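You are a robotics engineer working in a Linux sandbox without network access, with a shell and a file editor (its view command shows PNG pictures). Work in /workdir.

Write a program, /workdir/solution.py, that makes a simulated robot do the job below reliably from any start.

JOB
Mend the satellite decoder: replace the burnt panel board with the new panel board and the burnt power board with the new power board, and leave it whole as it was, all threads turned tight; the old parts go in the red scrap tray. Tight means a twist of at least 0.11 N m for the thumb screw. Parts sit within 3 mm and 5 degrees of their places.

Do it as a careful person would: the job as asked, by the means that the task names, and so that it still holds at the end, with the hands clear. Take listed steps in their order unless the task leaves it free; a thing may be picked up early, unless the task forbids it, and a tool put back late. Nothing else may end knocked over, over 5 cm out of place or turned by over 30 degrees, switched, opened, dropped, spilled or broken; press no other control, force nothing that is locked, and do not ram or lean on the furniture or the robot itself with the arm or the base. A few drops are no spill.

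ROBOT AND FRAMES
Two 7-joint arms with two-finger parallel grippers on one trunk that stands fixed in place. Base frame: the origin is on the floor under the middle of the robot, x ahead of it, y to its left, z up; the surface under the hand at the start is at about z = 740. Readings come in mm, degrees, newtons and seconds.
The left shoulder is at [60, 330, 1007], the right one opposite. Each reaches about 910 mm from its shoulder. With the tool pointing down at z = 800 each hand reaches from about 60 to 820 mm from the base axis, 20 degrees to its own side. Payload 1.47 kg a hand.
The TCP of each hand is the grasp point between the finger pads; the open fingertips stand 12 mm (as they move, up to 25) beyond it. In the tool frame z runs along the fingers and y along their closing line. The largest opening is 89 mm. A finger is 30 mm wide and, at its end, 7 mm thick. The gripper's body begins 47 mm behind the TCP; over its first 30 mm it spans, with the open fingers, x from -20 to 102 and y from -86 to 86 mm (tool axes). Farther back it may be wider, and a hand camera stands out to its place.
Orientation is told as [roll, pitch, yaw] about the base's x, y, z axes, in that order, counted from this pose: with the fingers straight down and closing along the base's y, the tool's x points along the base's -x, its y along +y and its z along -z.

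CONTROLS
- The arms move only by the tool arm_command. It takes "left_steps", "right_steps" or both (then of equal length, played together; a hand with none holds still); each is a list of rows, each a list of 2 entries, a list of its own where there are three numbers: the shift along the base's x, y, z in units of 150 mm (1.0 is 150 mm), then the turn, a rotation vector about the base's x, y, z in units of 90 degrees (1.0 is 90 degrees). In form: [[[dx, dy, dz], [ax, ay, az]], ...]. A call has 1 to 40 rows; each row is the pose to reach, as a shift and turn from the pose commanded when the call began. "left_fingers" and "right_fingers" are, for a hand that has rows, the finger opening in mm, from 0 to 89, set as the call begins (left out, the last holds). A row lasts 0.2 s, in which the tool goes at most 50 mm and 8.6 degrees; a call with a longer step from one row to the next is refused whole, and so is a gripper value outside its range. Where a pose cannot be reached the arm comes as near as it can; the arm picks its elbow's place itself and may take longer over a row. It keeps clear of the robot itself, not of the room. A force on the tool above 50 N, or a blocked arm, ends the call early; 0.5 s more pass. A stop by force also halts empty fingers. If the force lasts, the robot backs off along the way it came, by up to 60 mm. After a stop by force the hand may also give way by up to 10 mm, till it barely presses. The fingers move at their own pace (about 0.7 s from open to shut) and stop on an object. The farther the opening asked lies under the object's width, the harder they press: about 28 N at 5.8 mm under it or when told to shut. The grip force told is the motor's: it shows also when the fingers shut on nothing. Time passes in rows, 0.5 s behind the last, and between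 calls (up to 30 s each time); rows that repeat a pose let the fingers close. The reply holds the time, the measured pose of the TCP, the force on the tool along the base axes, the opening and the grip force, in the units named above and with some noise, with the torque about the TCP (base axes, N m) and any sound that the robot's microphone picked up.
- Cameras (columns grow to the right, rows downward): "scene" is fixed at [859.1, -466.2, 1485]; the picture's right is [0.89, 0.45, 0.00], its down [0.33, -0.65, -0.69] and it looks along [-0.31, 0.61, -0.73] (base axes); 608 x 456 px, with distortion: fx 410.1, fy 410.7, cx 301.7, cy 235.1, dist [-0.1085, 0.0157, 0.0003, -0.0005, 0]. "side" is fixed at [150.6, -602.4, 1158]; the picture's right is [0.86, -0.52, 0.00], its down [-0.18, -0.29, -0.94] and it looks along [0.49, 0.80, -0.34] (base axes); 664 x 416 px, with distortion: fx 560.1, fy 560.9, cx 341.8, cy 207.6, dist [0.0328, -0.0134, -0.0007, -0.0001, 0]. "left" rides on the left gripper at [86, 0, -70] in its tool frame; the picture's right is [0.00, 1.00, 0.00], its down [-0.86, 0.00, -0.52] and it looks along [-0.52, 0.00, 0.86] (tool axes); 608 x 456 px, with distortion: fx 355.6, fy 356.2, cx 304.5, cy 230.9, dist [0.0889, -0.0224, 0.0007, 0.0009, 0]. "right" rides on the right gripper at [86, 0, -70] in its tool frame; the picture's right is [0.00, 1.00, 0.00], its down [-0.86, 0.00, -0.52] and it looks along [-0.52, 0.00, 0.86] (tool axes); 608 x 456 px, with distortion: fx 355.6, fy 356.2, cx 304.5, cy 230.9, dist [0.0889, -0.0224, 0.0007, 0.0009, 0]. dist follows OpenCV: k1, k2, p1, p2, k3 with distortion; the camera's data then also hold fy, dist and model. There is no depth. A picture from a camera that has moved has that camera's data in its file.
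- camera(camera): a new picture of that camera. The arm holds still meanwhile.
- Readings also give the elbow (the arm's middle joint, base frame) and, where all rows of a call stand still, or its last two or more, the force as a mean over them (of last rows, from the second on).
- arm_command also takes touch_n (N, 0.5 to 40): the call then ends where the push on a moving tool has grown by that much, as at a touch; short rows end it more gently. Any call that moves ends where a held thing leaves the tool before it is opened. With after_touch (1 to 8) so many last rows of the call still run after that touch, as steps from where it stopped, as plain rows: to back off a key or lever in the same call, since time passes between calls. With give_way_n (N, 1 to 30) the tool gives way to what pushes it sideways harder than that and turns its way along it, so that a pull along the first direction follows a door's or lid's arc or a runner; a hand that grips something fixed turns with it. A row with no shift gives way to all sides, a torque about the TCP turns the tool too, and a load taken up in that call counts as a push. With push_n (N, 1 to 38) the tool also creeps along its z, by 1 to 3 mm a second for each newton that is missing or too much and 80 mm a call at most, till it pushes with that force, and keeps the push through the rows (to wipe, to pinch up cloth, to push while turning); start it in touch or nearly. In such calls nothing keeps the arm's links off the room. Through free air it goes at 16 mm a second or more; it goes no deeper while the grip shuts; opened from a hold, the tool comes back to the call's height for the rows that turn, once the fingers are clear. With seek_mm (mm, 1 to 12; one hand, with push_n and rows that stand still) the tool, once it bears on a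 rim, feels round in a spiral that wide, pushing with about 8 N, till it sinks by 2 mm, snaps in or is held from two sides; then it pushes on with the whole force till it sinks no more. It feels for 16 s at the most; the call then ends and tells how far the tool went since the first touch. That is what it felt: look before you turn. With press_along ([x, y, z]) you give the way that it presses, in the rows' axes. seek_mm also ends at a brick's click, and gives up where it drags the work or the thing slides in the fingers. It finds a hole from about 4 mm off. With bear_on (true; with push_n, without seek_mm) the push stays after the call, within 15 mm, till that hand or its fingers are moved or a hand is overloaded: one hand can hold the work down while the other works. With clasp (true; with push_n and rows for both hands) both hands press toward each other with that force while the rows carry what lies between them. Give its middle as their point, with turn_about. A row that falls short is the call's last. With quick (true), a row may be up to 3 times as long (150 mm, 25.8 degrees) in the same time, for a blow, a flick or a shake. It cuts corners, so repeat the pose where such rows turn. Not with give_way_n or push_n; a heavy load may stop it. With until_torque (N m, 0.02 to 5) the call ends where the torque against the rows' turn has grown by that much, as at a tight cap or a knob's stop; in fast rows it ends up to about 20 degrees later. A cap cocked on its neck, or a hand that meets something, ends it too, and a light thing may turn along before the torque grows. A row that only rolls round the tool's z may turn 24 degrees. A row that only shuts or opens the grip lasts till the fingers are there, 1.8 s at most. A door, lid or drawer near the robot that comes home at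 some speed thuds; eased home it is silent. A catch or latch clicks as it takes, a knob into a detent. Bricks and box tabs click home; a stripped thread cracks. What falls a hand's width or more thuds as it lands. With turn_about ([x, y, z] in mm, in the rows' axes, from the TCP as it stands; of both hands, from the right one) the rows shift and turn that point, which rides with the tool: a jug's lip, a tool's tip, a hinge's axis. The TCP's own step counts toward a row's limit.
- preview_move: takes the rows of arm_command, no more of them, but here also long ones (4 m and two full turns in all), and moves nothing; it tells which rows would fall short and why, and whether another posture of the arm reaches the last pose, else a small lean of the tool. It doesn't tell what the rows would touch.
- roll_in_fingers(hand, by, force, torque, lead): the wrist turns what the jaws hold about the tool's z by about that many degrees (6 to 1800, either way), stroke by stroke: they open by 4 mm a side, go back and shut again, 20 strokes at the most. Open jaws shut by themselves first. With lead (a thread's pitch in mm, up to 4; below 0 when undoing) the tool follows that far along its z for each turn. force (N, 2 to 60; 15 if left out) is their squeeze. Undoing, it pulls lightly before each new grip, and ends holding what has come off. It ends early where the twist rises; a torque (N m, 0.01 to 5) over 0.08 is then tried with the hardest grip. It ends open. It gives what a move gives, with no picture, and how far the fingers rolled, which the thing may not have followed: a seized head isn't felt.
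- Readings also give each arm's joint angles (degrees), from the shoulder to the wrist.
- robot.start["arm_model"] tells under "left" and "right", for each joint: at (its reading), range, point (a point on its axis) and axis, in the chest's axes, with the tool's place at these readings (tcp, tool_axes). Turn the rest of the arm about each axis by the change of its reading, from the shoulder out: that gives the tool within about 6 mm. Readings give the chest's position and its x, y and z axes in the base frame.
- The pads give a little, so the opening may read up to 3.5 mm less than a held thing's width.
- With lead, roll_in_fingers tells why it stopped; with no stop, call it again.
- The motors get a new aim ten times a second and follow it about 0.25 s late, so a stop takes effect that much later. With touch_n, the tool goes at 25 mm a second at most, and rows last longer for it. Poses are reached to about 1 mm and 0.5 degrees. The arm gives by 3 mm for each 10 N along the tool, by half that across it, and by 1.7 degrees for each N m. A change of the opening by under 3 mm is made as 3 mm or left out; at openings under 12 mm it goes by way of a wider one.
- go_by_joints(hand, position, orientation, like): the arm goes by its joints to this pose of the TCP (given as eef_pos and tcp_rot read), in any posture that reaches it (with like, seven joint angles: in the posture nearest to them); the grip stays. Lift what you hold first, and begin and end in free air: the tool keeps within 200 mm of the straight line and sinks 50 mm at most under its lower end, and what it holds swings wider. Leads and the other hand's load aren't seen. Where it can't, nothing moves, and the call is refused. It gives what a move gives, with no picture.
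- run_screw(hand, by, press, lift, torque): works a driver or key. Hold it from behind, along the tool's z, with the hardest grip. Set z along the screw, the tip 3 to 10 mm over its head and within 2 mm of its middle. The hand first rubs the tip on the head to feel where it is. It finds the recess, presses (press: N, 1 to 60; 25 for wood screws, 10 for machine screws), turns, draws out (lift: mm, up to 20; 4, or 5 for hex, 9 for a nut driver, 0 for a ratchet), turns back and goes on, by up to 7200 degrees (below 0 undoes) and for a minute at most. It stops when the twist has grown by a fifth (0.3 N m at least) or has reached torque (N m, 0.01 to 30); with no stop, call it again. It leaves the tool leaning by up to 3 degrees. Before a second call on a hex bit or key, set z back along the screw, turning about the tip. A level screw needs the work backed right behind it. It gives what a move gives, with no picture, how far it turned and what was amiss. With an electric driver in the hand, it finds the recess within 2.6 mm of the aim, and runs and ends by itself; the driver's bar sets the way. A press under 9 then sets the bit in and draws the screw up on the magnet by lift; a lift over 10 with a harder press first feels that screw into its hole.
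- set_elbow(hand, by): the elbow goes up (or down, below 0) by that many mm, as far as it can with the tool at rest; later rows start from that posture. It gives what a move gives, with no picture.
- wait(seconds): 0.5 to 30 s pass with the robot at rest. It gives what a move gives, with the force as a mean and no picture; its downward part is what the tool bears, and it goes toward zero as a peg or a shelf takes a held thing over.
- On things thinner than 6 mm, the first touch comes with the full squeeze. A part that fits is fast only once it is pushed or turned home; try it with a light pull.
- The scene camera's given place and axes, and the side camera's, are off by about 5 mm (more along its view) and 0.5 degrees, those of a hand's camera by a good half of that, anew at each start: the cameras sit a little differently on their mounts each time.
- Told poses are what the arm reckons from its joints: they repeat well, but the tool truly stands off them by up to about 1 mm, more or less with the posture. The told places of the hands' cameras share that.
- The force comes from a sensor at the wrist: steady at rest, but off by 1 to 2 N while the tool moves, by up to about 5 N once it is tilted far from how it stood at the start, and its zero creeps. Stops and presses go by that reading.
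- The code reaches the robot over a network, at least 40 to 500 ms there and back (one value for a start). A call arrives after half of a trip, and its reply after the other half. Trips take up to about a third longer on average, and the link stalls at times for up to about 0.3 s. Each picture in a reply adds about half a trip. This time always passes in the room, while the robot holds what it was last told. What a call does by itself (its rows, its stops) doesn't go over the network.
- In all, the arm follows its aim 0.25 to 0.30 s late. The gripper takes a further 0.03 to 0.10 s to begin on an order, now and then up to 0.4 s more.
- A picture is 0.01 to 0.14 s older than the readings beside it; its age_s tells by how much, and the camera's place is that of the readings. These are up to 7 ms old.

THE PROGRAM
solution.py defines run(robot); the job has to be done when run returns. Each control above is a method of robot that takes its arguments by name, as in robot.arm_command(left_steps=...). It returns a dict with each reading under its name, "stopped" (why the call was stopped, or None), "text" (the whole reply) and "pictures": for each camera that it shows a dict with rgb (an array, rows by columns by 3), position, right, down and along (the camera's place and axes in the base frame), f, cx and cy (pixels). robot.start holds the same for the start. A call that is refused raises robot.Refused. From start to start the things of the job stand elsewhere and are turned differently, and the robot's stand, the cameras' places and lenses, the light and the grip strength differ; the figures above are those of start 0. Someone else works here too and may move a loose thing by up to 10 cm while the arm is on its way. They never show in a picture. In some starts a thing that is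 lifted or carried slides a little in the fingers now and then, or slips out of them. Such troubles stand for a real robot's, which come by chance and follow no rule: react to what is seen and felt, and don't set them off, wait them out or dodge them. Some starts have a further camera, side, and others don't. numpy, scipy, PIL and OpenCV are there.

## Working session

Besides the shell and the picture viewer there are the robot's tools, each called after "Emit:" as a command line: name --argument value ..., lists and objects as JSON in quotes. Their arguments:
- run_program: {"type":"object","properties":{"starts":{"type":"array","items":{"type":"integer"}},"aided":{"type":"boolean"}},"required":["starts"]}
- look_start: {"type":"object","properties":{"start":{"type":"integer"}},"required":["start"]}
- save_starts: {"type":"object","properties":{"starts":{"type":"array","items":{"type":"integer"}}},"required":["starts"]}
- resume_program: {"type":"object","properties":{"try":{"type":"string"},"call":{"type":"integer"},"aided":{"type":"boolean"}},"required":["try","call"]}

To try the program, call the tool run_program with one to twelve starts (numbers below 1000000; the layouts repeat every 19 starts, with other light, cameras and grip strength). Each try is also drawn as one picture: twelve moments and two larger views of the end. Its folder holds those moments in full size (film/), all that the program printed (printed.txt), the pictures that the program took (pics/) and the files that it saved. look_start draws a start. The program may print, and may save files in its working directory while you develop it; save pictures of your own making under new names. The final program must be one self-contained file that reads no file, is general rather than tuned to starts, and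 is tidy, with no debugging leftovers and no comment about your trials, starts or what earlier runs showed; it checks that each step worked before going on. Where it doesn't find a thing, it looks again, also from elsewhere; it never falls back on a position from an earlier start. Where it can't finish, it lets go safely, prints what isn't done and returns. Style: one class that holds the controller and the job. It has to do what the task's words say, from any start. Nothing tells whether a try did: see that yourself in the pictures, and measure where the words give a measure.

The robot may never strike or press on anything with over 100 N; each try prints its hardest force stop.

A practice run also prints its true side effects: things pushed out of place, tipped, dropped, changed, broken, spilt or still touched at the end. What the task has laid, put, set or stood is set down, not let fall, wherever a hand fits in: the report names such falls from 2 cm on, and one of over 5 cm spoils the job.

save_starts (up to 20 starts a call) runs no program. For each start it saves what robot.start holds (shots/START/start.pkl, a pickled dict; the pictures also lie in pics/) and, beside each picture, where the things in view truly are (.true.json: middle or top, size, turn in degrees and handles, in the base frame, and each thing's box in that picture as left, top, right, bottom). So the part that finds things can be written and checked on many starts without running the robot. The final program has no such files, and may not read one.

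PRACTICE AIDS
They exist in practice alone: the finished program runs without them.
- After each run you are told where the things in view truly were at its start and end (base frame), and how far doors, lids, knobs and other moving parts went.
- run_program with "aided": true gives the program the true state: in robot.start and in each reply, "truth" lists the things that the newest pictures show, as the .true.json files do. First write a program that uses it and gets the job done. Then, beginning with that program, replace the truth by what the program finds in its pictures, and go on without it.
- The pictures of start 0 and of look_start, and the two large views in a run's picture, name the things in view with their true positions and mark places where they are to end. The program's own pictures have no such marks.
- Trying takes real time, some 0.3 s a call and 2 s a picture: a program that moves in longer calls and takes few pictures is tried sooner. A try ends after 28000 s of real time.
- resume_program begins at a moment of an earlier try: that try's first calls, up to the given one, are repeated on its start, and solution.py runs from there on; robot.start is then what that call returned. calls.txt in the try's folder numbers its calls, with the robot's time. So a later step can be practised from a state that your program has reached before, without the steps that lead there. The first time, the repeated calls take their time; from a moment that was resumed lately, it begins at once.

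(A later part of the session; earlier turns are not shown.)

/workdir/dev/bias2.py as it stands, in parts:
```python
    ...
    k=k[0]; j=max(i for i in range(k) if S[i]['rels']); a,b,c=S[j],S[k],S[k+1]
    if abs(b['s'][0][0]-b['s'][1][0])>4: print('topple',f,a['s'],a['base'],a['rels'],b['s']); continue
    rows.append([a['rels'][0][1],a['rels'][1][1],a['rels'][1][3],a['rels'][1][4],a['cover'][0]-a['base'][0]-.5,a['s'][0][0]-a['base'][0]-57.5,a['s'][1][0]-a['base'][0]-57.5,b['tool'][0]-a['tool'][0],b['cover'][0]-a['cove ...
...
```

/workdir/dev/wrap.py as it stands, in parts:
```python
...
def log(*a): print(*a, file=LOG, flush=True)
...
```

Emit:
run_program --starts '[136,207,208,209,212,226,227,231,201,202,203,204]' --aided true

```text
start 136: the program ran to its end; ended at 1201 s after 493 calls; force stops 0; side effects: none; picture: runs/085_start136/film.png
truly, at the start (base frame, mm): decoder base middle [556.0, -96.0, 763.0], turned -20.0 degrees; new power board middle [669.0, 104.0, 752.0], turned -152.0 degrees; new panel board middle [554.0, 94.0, 744.0], turned -135.0 degrees; vented cover middle [557.0, -96.0, 774.0], turned -20.0 degrees; thumb screw middle [484.0, -9.0, 789.0], turned -20.0 degrees; thumb screw middle [668.0, -75.0, 789.0], turned -20.0 degrees; red scrap tray top [700.0, -360.0, 744.0], turned -90.0 degrees
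truly, at the end (base frame, mm): decoder base middle [556.0, -96.0, 763.0], turned -19.0 degrees; new power board middle [510.0, -63.0, 766.0], turned -19.0 degrees; new panel board middle [539.0, -144.0, 765.0], turned -19.0 degrees; vented cover middle [557.0, -95.0, 774.0], turned -19.0 degrees; thumb screw middle [483.0, -9.0, 789.0], turned -18.0 degrees; thumb screw middle [668.0, -74.0, 789.0], turned -18.0 degrees; burnt panel board middle [679.0, -374.0, 748.0], turned -89.0 degrees; burnt power board middle [729.0, -340.0, 756.0], turned -90.0 degrees; red scrap tray top [700.0, -360.0, 744.0], turned -90.0 degrees; scrap tray middle [700.0, -360.0, 754.0], turned -90.0 degrees
The decoder is mended.
clock 1201.0 calls 493

start 207: the program ran to its end; ended at 978 s after 360 calls; force stops 0; side effects: none; picture: runs/085_start207/film.png
truly, at the start (base frame, mm): decoder base middle [629.0, -36.0, 763.0], turned -53.0 degrees; new power board middle [715.0, 181.0, 752.0], turned -44.0 degrees; new panel board middle [450.0, 311.0, 744.0], turned -37.0 degrees; vented cover middle [630.0, -36.0, 774.0], turned -53.0 degrees; thumb screw middle [617.0, 77.0, 789.0], turned -53.0 degrees; thumb screw middle [734.0, -81.0, 789.0], turned -53.0 degrees; red scrap tray top [750.0, -310.0, 744.0], turned -90.0 degrees
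truly, at the end (base frame, mm): decoder base middle [630.0, -37.0, 763.0], turned -53.0 degrees; new power board middle [611.0, 17.0, 766.0], turned -53.0 degrees; new panel board middle [590.0, -68.0, 765.0], turned -53.0 degrees; vented cover middle [630.0, -36.0, 774.0], turned -53.0 degrees; thumb screw middle [618.0, 76.0, 789.0], turned -54.0 degrees; thumb screw middle [735.0, -81.0, 789.0], turned -52.0 degrees; burnt panel board middle [705.0, -290.0, 748.0], turned -90.0 degrees; burnt power board middle [751.0, -290.0, 756.0], turned -90.0 degrees; red scrap tray top [750.0, -310.0, 744.0], turned -90.0 degrees
The decoder is mended.
clock 977.5 calls 360

start 208: the program ran to its end; ended at 1078 s after 452 calls; force stops 0; side effects: none; picture: runs/085_start208/film.png
truly, at the start (base frame, mm): decoder base middle [581.0, -36.0, 763.0], turned -39.0 degrees; new power board middle [688.0, 138.0, 752.0], turned -179.0 degrees; new panel board middle [500.0, 295.0, 744.0], turned 134.0 degrees; vented cover middle [581.0, -36.0, 774.0], turned -39.0 degrees; thumb screw middle [541.0, 70.0, 789.0], turned -39.0 degrees; thumb screw middle [693.0, -53.0, 789.0], turned -39.0 degrees; red scrap tray top [750.0, -360.0, 744.0], turned -90.0 degrees
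truly, at the end (base frame, mm): decoder base middle [582.0, -37.0, 763.0], turned -39.0 degrees; new power board middle [550.0, 11.0, 766.0], turned -39.0 degrees; new panel board middle [551.0, -77.0, 765.0], turned -39.0 degrees; vented cover middle [582.0, -36.0, 774.0], turned -39.0 degrees; thumb screw middle [542.0, 69.0, 789.0], turned -40.0 degrees; thumb screw middle [695.0, -54.0, 789.0], turned -34.0 degrees; burnt panel board middle [705.0, -340.0, 748.0], turned -91.0 degrees; burnt power board middle [751.0, -340.0, 756.0], turned -90.0 degrees; red scrap tray top [750.0, -360.0, 744.0], turned -90.0 degrees
The decoder is mended.
clock 1078.3 calls 452

start 209: the program ran to its end; ended at 993 s after 374 calls; force stops 0; side effects: none; picture: runs/085_start209/film.png
truly, at the start (base frame, mm): decoder base middle [670.0, 196.0, 763.0], turned -86.0 degrees; new power board middle [433.0, 212.0, 752.0], turned 124.0 degrees; new panel board middle [549.0, 444.0, 744.0], turned 152.0 degrees; vented cover middle [670.0, 196.0, 774.0], turned -86.0 degrees; thumb screw middle [721.0, 297.0, 789.0], turned -86.0 degrees; thumb screw middle [733.0, 101.0, 789.0], turned -86.0 degrees; red scrap tray top [653.0, -124.0, 744.0], turned -168.0 degrees; scrap tray middle [653.0, -124.0, 754.0], turned -168.0 degrees
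truly, at the end (base frame, mm): decoder base middle [668.0, 196.0, 763.0], turned -87.0 degrees; new power board middle [682.0, 252.0, 766.0], turned -87.0 degrees; new panel board middle [617.0, 193.0, 765.0], turned -86.0 degrees; vented cover middle [669.0, 197.0, 774.0], turned -87.0 degrees; thumb screw middle [720.0, 297.0, 789.0], turned -87.0 degrees; thumb screw middle [731.0, 102.0, 789.0], turned -75.0 degrees; burnt panel board middle [637.0, -147.0, 748.0], turned 14.0 degrees; burnt power board middle [627.0, -99.0, 756.0], turned -169.0 degrees; red scrap tray top [653.0, -124.0, 744.0], turned -168.0 degrees
The decoder is mended.
clock 993.2 calls 374

start 212: the program ran to its end; ended at 942 s after 402 calls; force stops 0; side effects: none; picture: runs/085_start212/film.png
truly, at the start (base frame, mm): decoder base middle [556.0, -96.0, 763.0], turned -20.0 degrees; new power board middle [669.0, 104.0, 752.0], turned -152.0 degrees; new panel board middle [554.0, 94.0, 744.0], turned -135.0 degrees; vented cover middle [557.0, -96.0, 774.0], turned -20.0 degrees; thumb screw middle [484.0, -9.0, 789.0], turned -20.0 degrees; thumb screw middle [668.0, -75.0, 789.0], turned -20.0 degrees; red scrap tray top [700.0, -360.0, 744.0], turned -90.0 degrees; decoder leaflet middle [842.0, 68.0, 873.0], turned -89.0 degrees; scrap tray middle [700.0, -360.0, 754.0], turned -90.0 degrees
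truly, at the end (base frame, mm): decoder base middle [559.0, -96.0, 763.0], turned -20.0 degrees; new power board middle [513.0, -62.0, 766.0], turned -20.0 degrees; new panel board middle [542.0, -145.0, 765.0], turned -20.0 degrees; vented cover middle [559.0, -96.0, 774.0], turned -20.0 degrees; thumb screw middle [486.0, -9.0, 789.0], turned -14.0 degrees; thumb screw middle [671.0, -75.0, 789.0], turned -13.0 degrees; burnt panel board middle [649.0, -339.0, 748.0], turned -91.0 degrees; burnt power board middle [699.0, -340.0, 756.0], turned -90.0 degrees; red scrap tray top [700.0, -360.0, 744.0], turned -90.0 degrees; scrap tray middle [700.0, -360.0, 754.0], turned -90.0 degrees
The decoder is mended.
clock 941.5 calls 402

start 226: the program ran to its end; ended at 981 s after 394 calls; force stops 0; side effects: none; picture: runs/085_start226/film.png
truly, at the start (base frame, mm): decoder base middle [629.0, -36.0, 763.0], turned -53.0 degrees; new power board middle [715.0, 181.0, 752.0], turned -44.0 degrees; new panel board middle [450.0, 311.0, 744.0], turned -37.0 degrees; vented cover middle [630.0, -36.0, 774.0], turned -53.0 degrees; thumb screw middle [617.0, 77.0, 789.0], turned -53.0 degrees; thumb screw middle [734.0, -81.0, 789.0], turned -53.0 degrees; red scrap tray top [750.0, -310.0, 744.0], turned -90.0 degrees; scrap tray middle [750.0, -310.0, 754.0], turned -90.0 degrees
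truly, at the end (base frame, mm): decoder base middle [630.0, -36.0, 763.0], turned -53.0 degrees; new power board middle [611.0, 19.0, 766.0], turned -53.0 degrees; new panel board middle [589.0, -67.0, 765.0], turned -53.0 degrees; vented cover middle [630.0, -35.0, 774.0], turned -53.0 degrees; thumb screw middle [618.0, 77.0, 789.0], turned -89.0 degrees; thumb screw middle [734.0, -80.0, 789.0], turned -54.0 degrees; burnt panel board middle [708.0, -290.0, 748.0], turned -89.0 degrees; burnt power board middle [751.0, -288.0, 756.0], turned -90.0 degrees; red scrap tray top [750.0, -310.0, 744.0], turned -90.0 degrees
The decoder is mended.
clock 980.8 calls 394

start 227: the program ran to its end; ended at 1308 s after 565 calls; force stops 0; side effects: none; picture: runs/085_start227/film.png
truly, at the start (base frame, mm): decoder base middle [581.0, -36.0, 763.0], turned -39.0 degrees; new power board middle [688.0, 138.0, 752.0], turned -179.0 degrees; new panel board middle [500.0, 295.0, 744.0], turned 134.0 degrees; vented cover middle [581.0, -36.0, 774.0], turned -39.0 degrees; thumb screw middle [541.0, 70.0, 789.0], turned -39.0 degrees; thumb screw middle [693.0, -53.0, 789.0], turned -39.0 degrees; red scrap tray top [750.0, -360.0, 744.0], turned -90.0 degrees
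truly, at the end (base frame, mm): decoder base middle [582.0, -36.0, 763.0], turned -39.0 degrees; new power board middle [550.0, 11.0, 766.0], turned -39.0 degrees; new panel board middle [550.0, -76.0, 765.0], turned -39.0 degrees; vented cover middle [583.0, -37.0, 774.0], turned -39.0 degrees; thumb screw middle [542.0, 70.0, 789.0], turned -37.0 degrees; thumb screw middle [694.0, -54.0, 789.0], turned -34.0 degrees; burnt panel board middle [703.0, -341.0, 748.0], turned -91.0 degrees; burnt power board middle [752.0, -342.0, 756.0], turned -90.0 degrees; red scrap tray top [750.0, -360.0, 744.0], turned -90.0 degrees
The decoder is mended.
clock 1308.0 calls 565

start 231: the program ran to its end; ended at 1059 s after 570 calls; force stops 0; side effects: none; picture: runs/085_start231/film.png
truly, at the start (base frame, mm): decoder base middle [556.0, -96.0, 763.0], turned -20.0 degrees; new power board middle [669.0, 104.0, 752.0], turned -152.0 degrees; new panel board middle [554.0, 94.0, 744.0], turned -135.0 degrees; vented cover middle [557.0, -96.0, 774.0], turned -20.0 degrees; thumb screw middle [484.0, -9.0, 789.0], turned -20.0 degrees; thumb screw middle [668.0, -75.0, 789.0], turned -20.0 degrees; red scrap tray top [700.0, -360.0, 744.0], turned -90.0 degrees; scrap tray middle [700.0, -360.0, 754.0], turned -90.0 degrees; decoder leaflet middle [842.0, 68.0, 873.0], turned -89.0 degrees
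truly, at the end (base frame, mm): decoder base middle [392.0, -86.0, 763.0], turned -91.0 degrees; new power board middle [410.0, -32.0, 766.0], turned -90.0 degrees; new panel board middle [341.0, -86.0, 765.0], turned -91.0 degrees; vented cover middle [393.0, -87.0, 773.0], turned -91.0 degrees; thumb screw middle [400.0, -29.0, 793.0], turned -127.0 degrees; thumb screw middle [448.0, -185.0, 794.0], turned -50.0 degrees; burnt panel board middle [653.0, -340.0, 748.0], turned -91.0 degrees; burnt power board middle [699.0, -340.0, 756.0], turned -90.0 degrees; red scrap tray top [700.0, -360.0, 744.0], turned -90.0 degrees; scrap tray middle [700.0, -360.0, 754.0], turned -90.0 degrees
Not done: tighten thumb screw 1; tighten thumb screw 2; put the decoder back where it stood; draw the hands clear
clock 1058.5 calls 570

start 201: the program ran to its end; ended at 1003 s after 416 calls; force stops 0; side effects: none; picture: runs/085_start201/film.png
truly, at the start (base frame, mm): decoder base middle [567.0, 87.0, 763.0], turned -63.0 degrees; new power board middle [471.0, 303.0, 752.0], turned 156.0 degrees; new panel board middle [627.0, 281.0, 744.0], turned 9.0 degrees; vented cover middle [567.0, 87.0, 774.0], turned -63.0 degrees; thumb screw middle [574.0, 200.0, 789.0], turned -63.0 degrees; thumb screw middle [662.0, 26.0, 789.0], turned -63.0 degrees; red scrap tray top [700.0, -210.0, 744.0], turned -90.0 degrees; scrap tray middle [700.0, -210.0, 754.0], turned -90.0 degrees
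truly, at the end (base frame, mm): decoder base middle [566.0, 86.0, 763.0], turned -63.0 degrees; new power board middle [556.0, 143.0, 766.0], turned -63.0 degrees; new panel board middle [521.0, 63.0, 765.0], turned -63.0 degrees; vented cover middle [566.0, 87.0, 774.0], turned -63.0 degrees; thumb screw middle [572.0, 200.0, 789.0], turned -62.0 degrees; thumb screw middle [662.0, 26.0, 789.0], turned -61.0 degrees; burnt panel board middle [655.0, -191.0, 748.0], turned -89.0 degrees; burnt power board middle [700.0, -191.0, 756.0], turned -90.0 degrees; red scrap tray top [700.0, -210.0, 744.0], turned -90.0 degrees; control board middle [440.0, -595.0, 756.0], turned -90.0 degrees
The decoder is mended.
clock 1002.5 calls 416

start 202: the program ran to its end; ended at 1260 s after 452 calls; force stops 0; side effects: none; picture: runs/085_start202/film.png
truly, at the start (base frame, mm): decoder base middle [656.0, 67.0, 763.0], turned -81.0 degrees; new power board middle [724.0, 311.0, 752.0], turned -109.0 degrees; new panel board middle [630.0, 520.0, 744.0], turned 80.0 degrees; vented cover middle [657.0, 67.0, 774.0], turned -81.0 degrees; thumb screw middle [698.0, 173.0, 789.0], turned -81.0 degrees; thumb screw middle [728.0, -21.0, 789.0], turned -81.0 degrees; red scrap tray top [700.0, -210.0, 744.0], turned -90.0 degrees
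truly, at the end (base frame, mm): decoder base middle [647.0, 54.0, 763.0], turned -81.0 degrees; new power board middle [655.0, 111.0, 766.0], turned -81.0 degrees; new panel board middle [597.0, 46.0, 765.0], turned -81.0 degrees; vented cover middle [648.0, 54.0, 774.0], turned -81.0 degrees; thumb screw middle [688.0, 160.0, 789.0], turned -77.0 degrees; thumb screw middle [720.0, -33.0, 789.0], turned -79.0 degrees; burnt panel board middle [654.0, -191.0, 748.0], turned -90.0 degrees; burnt power board middle [706.0, -191.0, 756.0], turned 90.0 degrees; red scrap tray top [700.0, -210.0, 744.0], turned -90.0 degrees; control board middle [440.0, -595.0, 756.0], turned -90.0 degrees
The decoder is mended.
clock 1259.7 calls 452

start 203: the program ran to its end; ended at 901 s after 369 calls; force stops 0; side effects: none; picture: runs/085_start203/film.png
truly, at the start (base frame, mm): decoder base middle [563.0, 54.0, 763.0], turned -135.0 degrees; new power board middle [641.0, 292.0, 752.0], turned -7.0 degrees; new panel board middle [591.0, 509.0, 744.0], turned -121.0 degrees; vented cover middle [563.0, 54.0, 774.0], turned -135.0 degrees; thumb screw middle [673.0, 84.0, 789.0], turned -135.0 degrees; thumb screw middle [535.0, -56.0, 789.0], turned -135.0 degrees; red scrap tray top [650.0, -210.0, 744.0], turned -90.0 degrees; scrap tray middle [650.0, -210.0, 754.0], turned -90.0 degrees; decoder leaflet middle [839.0, 141.0, 873.0], turned -84.0 degrees
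truly, at the end (base frame, mm): decoder base middle [564.0, 58.0, 763.0], turned -135.0 degrees; new power board middle [614.0, 86.0, 766.0], turned -135.0 degrees; new panel board middle [527.0, 94.0, 765.0], turned -135.0 degrees; vented cover middle [565.0, 57.0, 774.0], turned -135.0 degrees; thumb screw middle [674.0, 87.0, 789.0], turned -135.0 degrees; thumb screw middle [536.0, -52.0, 789.0], turned -131.0 degrees; burnt panel board middle [601.0, -192.0, 748.0], turned -91.0 degrees; burnt power board middle [651.0, -261.0, 756.0], turned 0.0 degrees; red scrap tray top [650.0, -210.0, 744.0], turned -90.0 degrees; control board middle [390.0, -595.0, 756.0], turned -90.0 degrees; scrap tray middle [650.0, -210.0, 754.0], turned -90.0 degrees; fence unit panel middle [565.0, -650.0, 766.0], turned -90.0 degrees
The decoder is mended.
clock 901.1 calls 369

start 204: the program ran to its end; ended at 936 s after 357 calls; force stops 0; side effects: none; picture: runs/085_start204/film.png
truly, at the start (base frame, mm): decoder base middle [575.0, 34.0, 763.0], turned -76.0 degrees; new power board middle [506.0, 463.0, 752.0], turned 149.0 degrees; new panel board middle [366.0, 250.0, 744.0], turned 64.0 degrees; vented cover middle [576.0, 34.0, 774.0], turned -76.0 degrees; thumb screw middle [607.0, 143.0, 789.0], turned -76.0 degrees; thumb screw middle [655.0, -47.0, 789.0], turned -76.0 degrees; red scrap tray top [650.0, -260.0, 744.0], turned -90.0 degrees; scrap tray middle [650.0, -260.0, 754.0], turned -90.0 degrees; decoder leaflet middle [818.0, 126.0, 873.0], turned -91.0 degrees
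truly, at the end (base frame, mm): decoder base middle [577.0, 34.0, 763.0], turned -76.0 degrees; new power board middle [579.0, 91.0, 766.0], turned -76.0 degrees; new panel board middle [527.0, 21.0, 765.0], turned -76.0 degrees; vented cover middle [577.0, 34.0, 774.0], turned -76.0 degrees; thumb screw middle [608.0, 143.0, 789.0], turned -75.0 degrees; thumb screw middle [657.0, -47.0, 789.0], turned -71.0 degrees; burnt panel board middle [600.0, -283.0, 748.0], turned -91.0 degrees; burnt power board middle [649.0, -212.0, 756.0], turned 0.0 degrees; red scrap tray top [650.0, -260.0, 744.0], turned -90.0 degrees; scrap tray middle [650.0, -260.0, 754.0], turned -90.0 degrees; control board middle [390.0, -645.0, 756.0], turned -90.0 degrees
The decoder is mended.
clock 936.4 calls 357
```

```bash
cd /workdir; python dev/rep.py 085 | cut -c1-520; python dev/bias.py 085; sed -i "s/if abs(b\['s'\]\[0\]\[0\]-b\['s'\]\[1\]\[0\])>4:/if max(c['s'][0][4],c['s'][1][4])>20:/" dev/bias2.py; python dev/bias2.py 085
```

```text
085_start136 The decoder is mended. | 
     135 SLIP stopped in row 4 (right hand): the held thing left the tool; the commanded pose is now the measured one ? 156 BLOCK OP; 241 LP is not where it should be; 262 LP UP; 
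     462 SLIP decoder (0 0 z23 y0 t0)
085_start201 The decoder is mended. | 154 BLOCK NP; 186 it found no way there; nothing moved;
085_start202 The decoder is mended. | 
     227 SLIP stopped (right hand): the held thing left the tool; the commanded pose is now the measured one ? 243 BLOCK OW; 262 right NOHOLD OW; 280 right NOHOLD OW; 298 right NOHOLD OW;
085_start203 The decoder is mended. |
085_start204 The decoder is mended. |
085_start207 The decoder is mended. |
085_start208 The decoder is mended. | 212 LP is not where it should be; 241 LP is not where it should be; 269 LP is not where it should be;
085_start209 The decoder is mended. | 103 cover has come down on something;
085_start212 The decoder is mended. | 198 LP is not where it should be; 219 LP UP;
085_start226 The decoder is mended. | 208 LP is not where it should be;
085_start227 The decoder is mended. | 204 LP is not where it should be; 235 LP is not where it should be; 264 LP is not where it should be; 292 LP is not where it should be; 320 LP is not where it should be; 
     342 SLIP stopped in row 3 (right hand): the held thing left the tool; the commanded pose is now the measured one ? 360 LP UP; 
     430 SLIP new power board (-183 27 z12 y-4 t0)
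085_start231 Not done: tighten thum | 301 BLOCK thumb screw; 325 BLOCK thumb screw; 349 BLOCK thumb screw; 373 BLOCK thumb screw; 397 BLOCK thumb screw; 421 BLOCK thumb screw; 445 BLOCK thumb screw; 469 BLOCK thumb screw; 493 BLOCK thumb screw; 517 BLOCK thumb screw; 541 BLOCK thumb screw; 565 BLOCK thumb screw;
085_start136 [  0.    0.   -0.5  57.5 195.    1. ] [0. 1.] rel [ 0.2  0.7 -1.1] yaw -0.1 tilt [
085_start201 [  0.     0.    -1.    58.   196.01   2.  ] [-1.  1.] rel [-0.   0.4 -1.3] yaw -0.0 tilt [
085_start202 [  0.    0.    0.   57.5 196.   -1. ] [0. 1.] rel [ 0.1  0.7 -1. ] yaw -0.1 tilt [
085_start203 [  0.     1.     1.    58.5  196.02  -3.  ] [-0.03  2.  ] rel [-0.9  1.2 -0.7] yaw 0.1 tilt [ 
085_start204 [  1.     0.02   0.5   57.52 195.02   0.4 ] [0. 0.] rel [ 0.4  0.2 -1. ] yaw 0.0 tilt [ 
085_start207 [ -1.     1.    -0.5   58.5  195.02  -3.  ] [-1.   -0.02] rel [-0.4  0.4 -1.2] yaw -0.1 tilt [
085_start208 [  1.   -0.    1.   57.5 196.   -1. ] [-1.  1.] rel [-1.   0.8 -0.8] yaw -0.1 tilt [
085_start209 [ -1.     0.    -2.    57.   196.01   2.  ] [-0.98  1.02] rel [-0.1  0.8 -1. ] yaw -0.2 tilt [
085_start212 [ -0.02   1.    -0.03  59.01 196.04  -0.58] [-1.   -0.02] rel [-0.8  0.3 -0.9] yaw -0.2 tilt [
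085_start226 [  0.    0.    0.   58.5 196.   -1. ] [0. 1.] rel [-0.3  0.4 -1.2] yaw 0.0 tilt [ 
085_start227 [  1.     1.     1.    58.5  196.02  -3.  ] [1.   0.02] rel [ 0.1  0.1 -1. ] yaw 0.1 tilt [ 
start 11 [  0.     0.55   0.    57.41 196.    -0.09] [0.   0.5  0.   0.42 0.   0.51]
before 11 [  0.09   0.37  -0.05  58.   195.74  -0.65] [0.67 0.48 0.89 0.6  0.44 1.78]
after 11 [ -0.37   0.73  -0.09  57.37 196.01   0.15] [0.64 0.62 0.52 0.3  0.02 1.15]
end 11 [ -0.18   1.     0.18  57.69 196.02  -0.43] [0.72 0.43 0.39 0.38 0.01 1.06]
topple /workdir/runs/085_start231/log.txt [(452.0, 11.0, 802.0, -55.0, 1), (449.0, -185.0, 803.0, -50.0, 1)] (393.0, -86.0, 763.0, -91.0, 0) [[-0.1, -0.0, 11.8, -0.1, 0.4, -0.2], [-0.5, 0.6, 11.8, -0.1, 0.4, -0.2]] [(435.0, 11.0, 794.0, -131.0, 91), (448.0, -185.0, 794.0, -50.0, 0)]
rel1              0.08  0.37
rel2              0.72  0.24
relyaw           -0.10  0.20
reltilt           0.14  0.26
truecover         0.50  0.60
leftscrew         1.86  1.37
rightscrew        0.14  0.98
dtool            -0.72  0.79
dcover           -0.55  0.89
dbase            -0.09  0.29
dcover_release    0.18  0.39
dbase_release     0.00  0.00
dFx              -0.12  0.44
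baseyaw          -0.18  0.39
11
```

```bash
cd /workdir && W=140 dev/lg 085_start208 192 209 'look>|rise|pic' ; W=140 dev/lg 085_start212 190 199 'look>|rise|pic'; W=140 dev/lg 085_start209 98 104 'look>|rise|pic'; cat dev/show.py | head -30; python dev/show.py 085_start208 208
```

```text
 recognise link plug 3 1s 0.99 0.00 [ 489.7 -241.6 738.9] yaw -90.8 tilt [20.2 -1.4]
 fit confirm 0.96 [ 489.7 -241.4 740. ] yaw -90.9 tilt [21. -1.8] moved [-0.2 0.4 1. ] [ 0.9 -0.4 0.1]
 fit confirm 1.00 [ 489.7 -241.3 739.9] yaw -90.8 tilt [21. -1.8] moved [-0.1 -0.1 -0. ] [0. 0. 0.1]
 T link plug [(474, -241, 745, -91, 21)]
203 t465 carry>move r 474.6 -240.1 798.8 | 2 21 -180 F 0.5 0.2 -0.1 Tz -0.04 w 23.9 28 q 5 58 
 T link plug [(474, -241, 772, -91, 21)]
204 t467 carry_along>carry r 510.1 -182.4 801.8 | 0 0 -180 F 0.3 -0.1 -0.1 Tz -0.03 w 23.9 28 q 20 24 
 T link plug [(499, -182, 777, -91, 2)]
205 t471 carry_along>carry r 510.8 -68.5 831.5 | 0 0 -180 F 0.4 0.0 -0.1 Tz -0.03 w 23.9 28 q 22 38 
 T link plug [(500, -68, 807, -91, 2)]
206 t474 line_up>carry r 464.0 -63.0 832.6 | 0 0 -180 F 0.3 0.0 -0.2 Tz -0.01 w 23.9 28 q 24 40 
 T link plug [(453, -63, 808, -91, 2)]
 fit measure 0.69 [466. -63. 797.7] yaw -90.0 tilt [0.5 0.1] moved [ 0. -0.3 0.5] [0.5 0. 0. ]
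 fit measure 0.89 [486.7 -23.2 740.1] yaw -89.9 tilt [ 0. -0.] moved [ 0.1 -0.3 -0.4] [ 0. 0. -0.1]
 rel [ 39.9 -20.8 57.5] yaw -0.1 tilt [0.5 0.2]
192 t429 carry>move r 480.2 -258.3 800.3 | 0 20 -180 F 0.3 0.0 0.0 Tz -0.01 w 23.9 26 q 5 37 
 T link plug [(479, -259, 773, -89, 21)]
193 t432 carry_along>carry r 412.9 -242.2 802.1 | 0 0 180 F 0.4 -0.5 -0.2 Tz -0.01 w 23.9 26 q 14 13 
 T link plug [(402, -243, 777, -90, 1)]
194 t436 carry_along>carry r 412.6 -126.7 832.6 | 0 0 180 F 0.4 -0.4 -0.3 Tz -0.01 w 23.9 26 q 22 30 
 T link plug [(402, -127, 807, -90, 1)]
195 t438 line_up>carry r 366.4 -122.8 833.5 | 0 0 179 F 0.3 -0.3 -0.5 Tz -0.01 w 23.9 26 q 24 32 
 T link plug [(356, -123, 808, -91, 0)]
 fit measure 0.19 [ 367. -123. 797.4] yaw -90.7 tilt [-0.2 -0.1] moved [ 0. -0.2 0.2] [0.1 0. 0. ]
 fit measure 0.89 [389. -83.2 740.2] yaw -90.3 tilt [-0. 0.1] moved [ 1. 0.2 -0.2] [-0. 0.1 -0. ]
 rel [ 39.8 -21.8 57.2] yaw -0.4 tilt [-0.2 -0.2]
!!!!! 198 RuntimeError('the link plug is not where it should be')
===== draw the hands clear 198
199 t444 clear_hands>set_fingers l 493.7 4.5 976.6 | 0 -33 -135 F 0.0 0.3 -0.1 Tz 0.04 w 88.9 0 q 2 61 
 T vented cover [(429, -21, 773, -90, 1)]
99 t291 take_cover_off>move r 426.3 -21.0 820.7 | 0 0 -90 F 0.1 0.6 -2.2 Tz 0.02 w 40.0 28 q 2 -48 
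 T vented cover [(428, -21, 781, -90, 1)]
 T thumb screw [(486, 76, 797, -53, 1), (485, -120, 797, -40, 1)]
100 t295 carry_cover>slide_cover r 607.5 -22.2 840.6 | -4 0 -90 F 0.0 0.2 -2.1 Tz 0.0 w 40.0 28 q 1 -62 
 T vented cover [(606, -22, 800, -90, 3)]
 T thumb screw [(665, 76, 813, -53, 3), (665, -120, 811, -40, 3)]
101 t296 carry>move r 608.0 -21.8 845.3 | -4 0 -90 F -0.1 0.3 -2.2 Tz 0.0 w 40.0 28 q 1 -62 
 T vented cover [(607, -21, 805, -90, 3)]
 T thumb screw [(665, 76, 817, -53, 3), (665, -120, 816, -40, 3)]
102 t300 carry_cover>carry r 590.5 69.1 840.2 | 0 0 -90 F -0.3 -0.1 -2.1 Tz 0.0 w 40.0 27 q 1 -52 
 T vented cover [(592, 69, 800, -90, 0)]
 T thumb screw [(649, 167, 815, -53, 0), (650, -29, 815, -39, 0)]
103 t303 set_down>lower r 590.8 69.1 814.0 | 0 0 -90 F -0.6 2.0 -1.2 Tz 0.0 w 40.0 28 q -1 -53 TOUCH
 T vented cover [(592, 71, 774, -90, 4)]
 T thumb screw [(650, 167, 796, -53, 4), (649, -29, 781, -40, 4)]
!!!!! 103 RuntimeError('the cover has come down on something')
===== draw the hands clear 103
104 t304 clear_hands>set_fingers l 472.2 392.1 1106.5 | 0 18 45 F -0.1 0.1 -0.4 Tz 0.0 w 88.3 0 q -19 -149 
 T vented cover [(592, 70, 775, -90, 4)]
 T thumb screw [(650, 167, 796, -53, 4), (649, -29, 782, -40, 4)]
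from vt import *
import zlib
def getf(run,n):
    kind,V,T=pickle.loads(zlib.decompress(open(f'/workdir/runs/{run}/f_{int(n):03d}.pkl','rb').read()))
    for v in V: v.image=v.image.astype(np.float32); v.open=v.open.astype(np.float32)
    return kind,V,T
if __name__=='__main__':
    ims=[];L=[]
    for a in sys.argv[1:]:
        if 'start' in a: run=a; continue
        kind,V,T=getf(run,a)
        for v in V: ims.append(draw(v,T)); L.append(f'{run} {a} {kind} '+' '.join(f'{t.score:.2f}' for t in T))
    sheet(ims,3 if len(ims)!=4 and len(ims)>2 else 2,'a',L)Traceback (most recent call last):
  File "/workdir/dev/show.py", line 11, in <module>
    kind,V,T=getf(run,a)
             ~~~~^^^^^^^
  File "/workdir/dev/show.py", line 4, in getf
    kind,V,T=pickle.loads(zlib.decompress(open(f'/workdir/runs/{run}/f_{int(n):03d}.pkl','rb').read()))
                                          ~~~~^^^^^^^^^^^^^^^^^^^^^^^^^^^^^^^^^^^^^^^^^^^^^^^^
FileNotFoundError: [Errno 2] No such file or directory: '/workdir/runs/085_start208/f_208.pkl'
```

View /workdir/v/a.png

```text
The path /workdir/v/a.png does not exist. Please provide a valid path.
```

```bash
cd /workdir && W=140 dev/lg 085_start208 208 213 'look>|rise|pic' | tail -9; W=140 dev/lg 085_start209 104 112 'look>|rise|pic'; python dev/show.py 085_start208 212 085_start212 198 085_start227 204
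```

```text
 rel [ 39.9 -20.8 57.5] yaw -0.1 tilt [0.5 0.2]
210 t481 seat>move r 463.8 -62.8 812.6 | 0 0 -180 F 0.2 0.1 -0.2 Tz -0.04 w 23.9 28 q 23 41 
 T link plug [(453, -63, 788, -91, 2)]
 fit measure 0.56 [466.1 -63. 777.8] yaw -89.9 tilt [-0.4 -0.2] moved [0. 0.7 0.1] [-0.7 0. 0. ]
 fit measure 0.89 [486.7 -23.3 739.9] yaw -89.9 tilt [ 0. -0.] moved [ 0.1 -0. -0.3] [ 0. -0. 0.]
 rel [ 39.7 -20.7 37.9] yaw -0.1 tilt [-0.5 -0.2]
!!!!! 212 RuntimeError('the link plug is not where it should be')
===== draw the hands clear 212
213 t482 clear_hands>set_fingers l 555.3 91.8 976.9 | 0 -33 -120 F -0.3 -0.3 -0.5 Tz 0.0 w 88.8 0 q 1 64 
104 t304 clear_hands>set_fingers l 472.2 392.1 1106.5 | 0 18 45 F -0.1 0.1 -0.4 Tz 0.0 w 88.3 0 q -19 -149 
 T vented cover [(592, 70, 775, -90, 4)]
 T thumb screw [(650, 167, 796, -53, 4), (649, -29, 782, -40, 4)]
105 t305 set_down>lower r 590.9 68.9 813.9 | 0 0 -91 F 0.5 2.7 -1.3 Tz -0.11 w 40.0 28 q -1 -53 TOUCH
 T vented cover [(592, 70, 774, -91, 4)]
 T thumb screw [(651, 166, 796, -54, 4), (649, -29, 781, -40, 4)]
106 t307 let_go>set_fingers r 590.8 68.1 814.0 | 0 0 -90 F -0.1 0.4 0.3 Tz -0.01 w 63.5 0 q -1 -53 
 T vented cover [(593, 74, 767, -91, 1)]
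 T thumb screw [(652, 170, 783, -54, 1), (648, -26, 780, -41, 1)]
108 t311 travel>swing r 471.6 -392.6 1107.6 | 0 18 -45 F -0.3 -0.6 0.5 Tz -0.03 w 63.5 0 q -5 -149 
===== take the cover off 108
 T link plug [(393, -61, 773, -90, 1)]
 T burnt panel board [(377, -21, 765, -90, 1)]
 T burnt power board [(444, 34, 766, -90, 0)]
 recognise cover 1 1s 0.88 0.22 [591.1 74.2 731.1] yaw -91.6 tilt [0.1 0.5]
```

View /workdir/v/a.png

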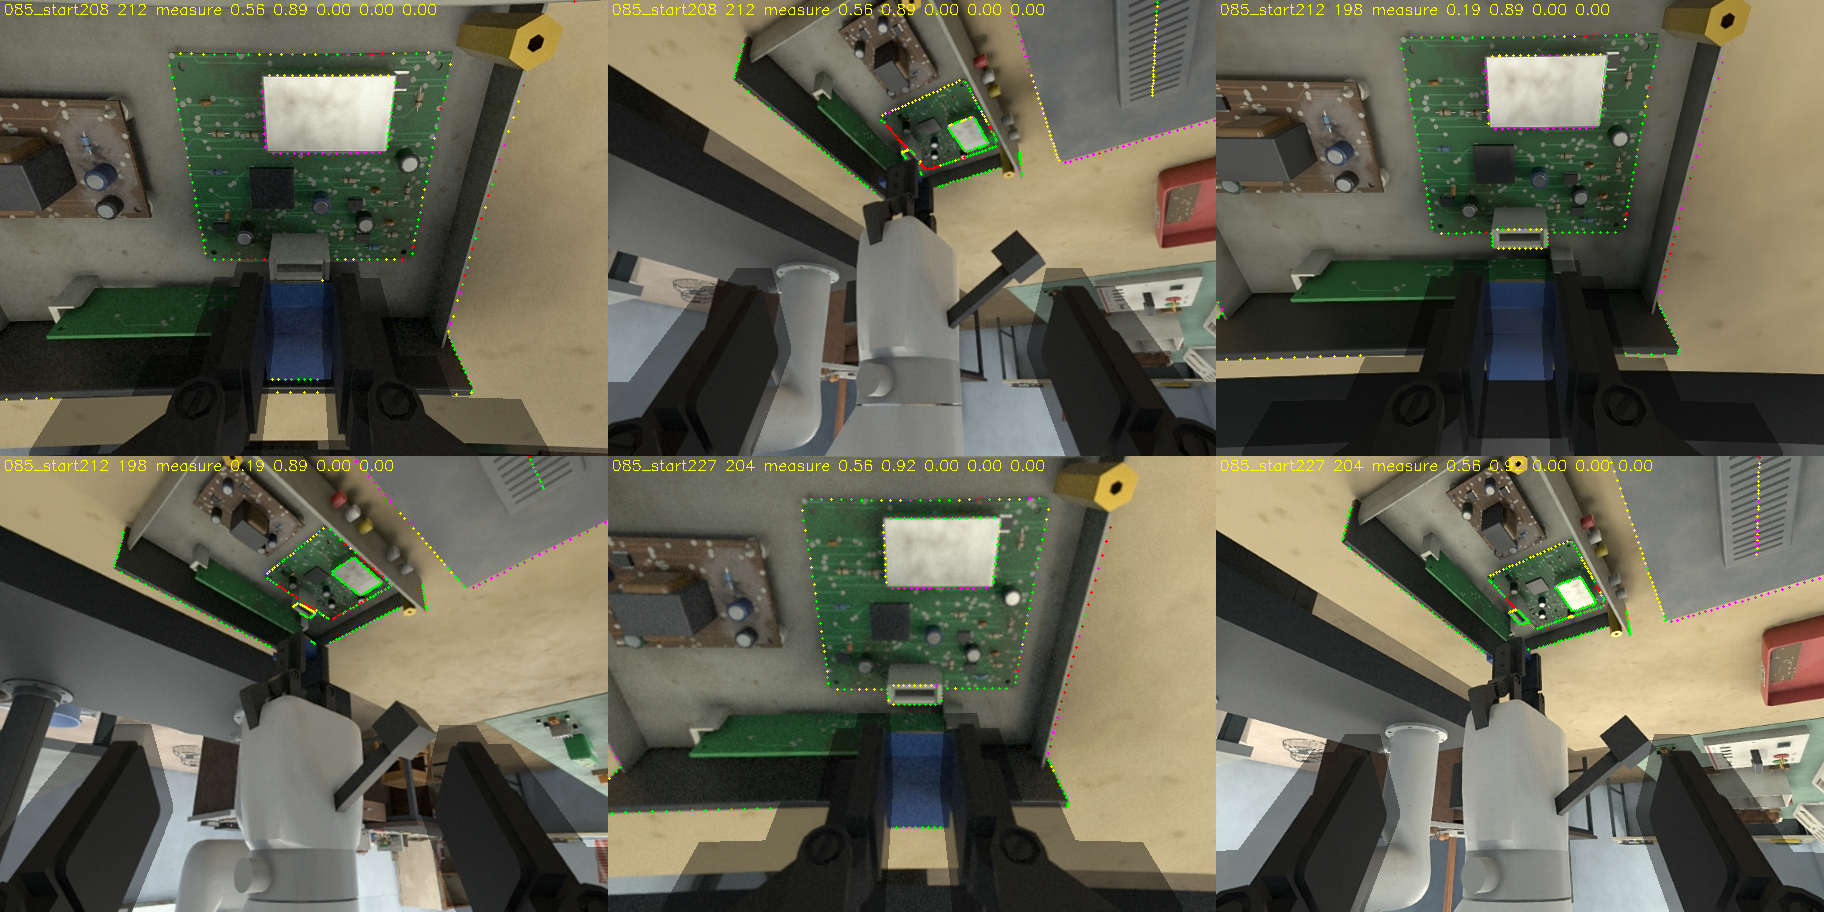

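```bash
cd /workdir && sed -n 111,158p src/b_vision.py; sed -n 169,212p src/b_vision.py; cat > /tmp/s.py <<'E'
import re,glob
for f in sorted(sum([glob.glob(f'/workdir/runs/{r}_*/log.txt') for r in ('081','084','085')],[])):
    ph='';o=[];k=0
    for l in open(f):
        if l.startswith('====='): ph=l;k=0
        if 'link plug back' in ph and 'fit measure' in l:
            if k%2==0:o.append(l.split()[2])
            k+=1
        if 'link plug back' in ph and 'line_up>carry' in l: o.append('y'+l.split()[10])
    print(f[14:26],*o[:12])
E
python /tmp/s.py
```

```text
def outline(view, thing, things):
    """Points of a thing's edges at which the view shows one paint next to another."""
    eye = view.eye[:3, 3]
    points = apply(thing.pose, thing.shape.points)
    ways = thing.shape.ways @ thing.pose[:3, :3].T
    pixels, depth = project(view, points)
    keep = sample(view.open, pixels[None])[0] > 0.99
    slant = length(np.cross(ways, unit(points - eye)), axis=1)
    keep &= (slant > 0.25) & (slant * thing.shape.sizes * view.focal[0] / depth > 3.5)
    keep &= cast(eye, points, things)[1] > 1 - 0.3 / depth
    points, ways, depth = points[keep], ways[keep], depth[keep]
    across = unit(np.cross(ways, points - eye))
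    step = across * (depth / view.focal[0])[:, None]
    far_a, a, b, far_b = (cast(eye, points + k * step, things)[0] for k in (1.5, 0.1, -0.1, -1.5))
    keep = (a != b) & (a == far_a) & (b == far_b) & (a != PAINT["any"]) & (b != PAINT["any"])
    tone = np.array([np.log(colour) - np.log(colour).mean() + bright for colour, bright in PAINTS.values()])
    back = inverse(thing.pose)
    return SimpleNamespace(points=apply(back, points[keep]), ways=ways[keep] @ back[:3, :3].T,
                           across=across[keep] @ back[:3, :3].T, contrast=unit(tone[a[keep]] - tone[b[keep]]),
                           fine=(a[keep] == PAINT["slot"]) | (b[keep] == PAINT["slot"]),
                           dull=thing.shape.paint[0] == PAINT["brown"])


def edge_gaps(view, pose, edges, reach):
    """How many pixels each edge lies beside its place, how that changes per mm, and which were found."""
    points = apply(pose, edges.points)
    pixels, depth = project(view, points)
    slopes = np.stack([project(view, points + 0.01 * axis)[0] - pixels for axis in np.eye(3)], 1) / 0.01
    along = unit(np.einsum("ni,nij->nj", edges.ways @ pose[:3, :3].T, slopes) + 1e-9)
    normal = along[:, ::-1] * (1, -1)
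    normal *= np.sign(np.einsum("ni,nij,nj->n", edges.across @ pose[:3, :3].T, slopes, normal))[:, None]
    span = np.maximum(reach * view.focal[0] / depth, 3.0)
    steps = np.linspace(-1.4, 1.4, 43)
    line = pixels[:, None] + steps[:, None] * (span[:, None] * normal)[:, None]
    colours = sum(sample(view.image, line + k * along[:, None]) for k in (-2, -1, 0, 1, 2)) / 5
    if reach > 2 or edges.dull:
        colours = 100 * np.log(colours + 15)  # so that edges in shadow count as much as lit ones
    rise = 7.5 * ndimage.gaussian_filter1d(np.einsum("nsc,nc->ns", colours, edges.contrast), 3, order=1)
    rise *= sample(view.open, line) > 0.99
    before, here, after = rise[:, 5:-7], rise[:, 6:-6], rise[:, 7:-5]
    peaks = here * (here > before) * (here >= after) * (before != 0) * (after != 0)
    best = np.arange(len(points)), (peaks * (1 - 0.5 * steps[6:-6] ** 2)).argmax(1)
    between = 0.5 * (after[best] - before[best]) / np.maximum(2 * here[best] - before[best] - after[best], 1e-6)
    gaps = (steps[6:-6][best[1]] + np.clip(between, -1, 1) * (steps[1] - steps[0])) * span
    found = (peaks[best] > 2.5) & (~edges.fine | (reach < 3))
    return gaps, np.einsum("nij,nj->ni", slopes, normal), found, span


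def fit(views, things, reaches=REACHES[1:], mount_slack=FIXED):
    """Move things and cameras, each within its slack, till the things' edges lie on the pictures'.

    Sets pose and score (the share of its edges that was found) of each thing and returns the
    correction of the mount that all the views have in common.
    """
    movers = [*things, *views]
    slack = np.concatenate([mover.slack for mover in movers] + [np.broadcast_to(mount_slack, 6)])
    moved, mount, edges = np.zeros(len(slack)), np.eye(4), {}
    for stage, reach in enumerate(reaches):
        rows, gaps, spans = [np.zeros((0, len(slack)))], [[]], [[]]
        hits = [[] for _ in things]
        frames = [shift(*thing.pose[:3, 3]) @ thing.axes for thing in things]
        for (v, view), (t, thing) in product(enumerate(views, len(things)), enumerate(things)):
            if thing.slack is FIXED:
                continue
            if stage % 3 == 0:
                edges[v, t] = outline(view, thing, things)
            if not len(edges[v, t].points):
                continue
            gap, slopes, found, span = edge_gaps(view, thing.pose, edges[v, t], reach)
            hits[t] += list((found * np.where(np.abs(gap) < 0.4 * span, 1, 0.5))[~edges[v, t].fine])
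            points = apply(thing.pose, edges[v, t].points[found])
            row = np.zeros((len(points), len(slack)))
            row[:, 6 * t:6 * t + 6] = leverage(frames[t], points, slopes[found])
            row[:, 6 * v:6 * v + 6] = row[:, -6:] = -leverage(view.eye, points, slopes[found])
            rows.append(row)
            gaps.append(gap[found])
            spans.append(span[found])
        rows, gaps, spans = np.vstack(rows), np.concatenate(gaps), np.concatenate(spans)
        change = np.zeros(len(slack))
        for width in (1, 0.5, 0.25, 0.15, 0.12):
            weighted = rows.T / (1 + ((gaps - rows @ change) / (width * spans)) ** 2) ** 2
            change = np.linalg.solve(weighted @ rows + np.diag(slack ** -2.0), weighted @ gaps - moved / slack ** 2)
        moved += change
        steps = [shift(*part[:3]) @ turn(*part[3:]) for part in change.reshape(-1, 6)]
        mount = mount @ steps[-1]
        for thing, frame, step, hit in zip(things, frames, steps, hits):
            thing.pose = frame @ step @ inverse(frame) @ thing.pose
            thing.score = sum(hit) / max(len(hit), 16)
        for view, step in zip(views, steps[len(things):]):
            view.eye = view.eye @ steps[-1] @ step
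    return mount

081_start168 y180 y180 y179 0.69 0.75 1.00
081_start169 y-180 y-180 y180 0.75 0.75 0.75 1.00
081_start170 y180 y180 y180 0.75 0.81 1.00
081_start171 y-179 y-179 y-179 0.69 0.69 1.00
081_start172 y180 y180 y179 0.75 0.75 1.00
081_start173 y-180 y-180 y-180 0.75 0.81 1.00
081_start174 y180 y180 y180 0.69 0.75 1.00
081_start175 y-180 y-180 y-179 0.75 0.81 1.00
081_start176 y180 y180 y180 0.75 0.75 1.00
081_start177 y180 y180 y180 0.69 0.81 1.00
081_start178 y180 y-180 y-180 0.75 0.75 1.00
081_start179 y180 y180 y180 0.75 0.81 1.00
084_start136
084_start182 y-180 y-180 y180 0.69 0.81 1.00
084_start189 y179 y180 y180 0.75 0.81 0.99
084_start192 y-180 y-180 y-180 0.69 0.75 0.98
084_start193 y180 y179 y179 y179 0.75 0.81 1.00
084_start194 y-180 y-180 y-180 0.69 0.75 0.81 1.00
084_start195 y-179 y-180 y-180 0.75 0.81 1.00
084_start196 y-180 y-180 y-180 0.75 0.75 0.99
084_start197 y180 y180 y180 0.69 0.75 1.00
084_start198 y-180 y-180 y-180 0.69 0.75 1.00
084_start199 y180 y179 y180 0.69 0.81 0.97
084_start200 y-180 y-180 y0 y1 1.00 1.00 1.00
085_start136 y-180 y-179 y-180 0.19 y-180 y-180 y-180 0.75 0.81 1.00
085_start201 y180 y-180 y-180 0.75 0.75 0.75 1.00
085_start202 y-180 y180 y-180 0.75 0.75 1.00
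085_start203 y-179 y-179 y-179 0.69 0.75 0.75 0.99
085_start204 y180 y-180 y-180 0.69 0.75 1.00
085_start207 y-180 y-180 y180 0.81 0.69 1.00
085_start208 y-180 y-180 y-180 0.69 0.56 y-180 y-180 y-180 0.56 y180 y180 y180
085_start209 y180 y180 y180 0.69 0.69 1.00
085_start212 y180 y180 y179 0.19 y180 y180 y180 0.69 0.75 1.00
085_start226 y-180 y-180 y-180 0.62 y180 y-180 y-180 0.69 0.75 1.00
085_start227 y-180 y-180 y-180 0.56 y180 y180 y-180 0.75 0.62 y-180 y180 y180
085_start231 y180 y-180 y-180 0.69 0.75 1.00
```

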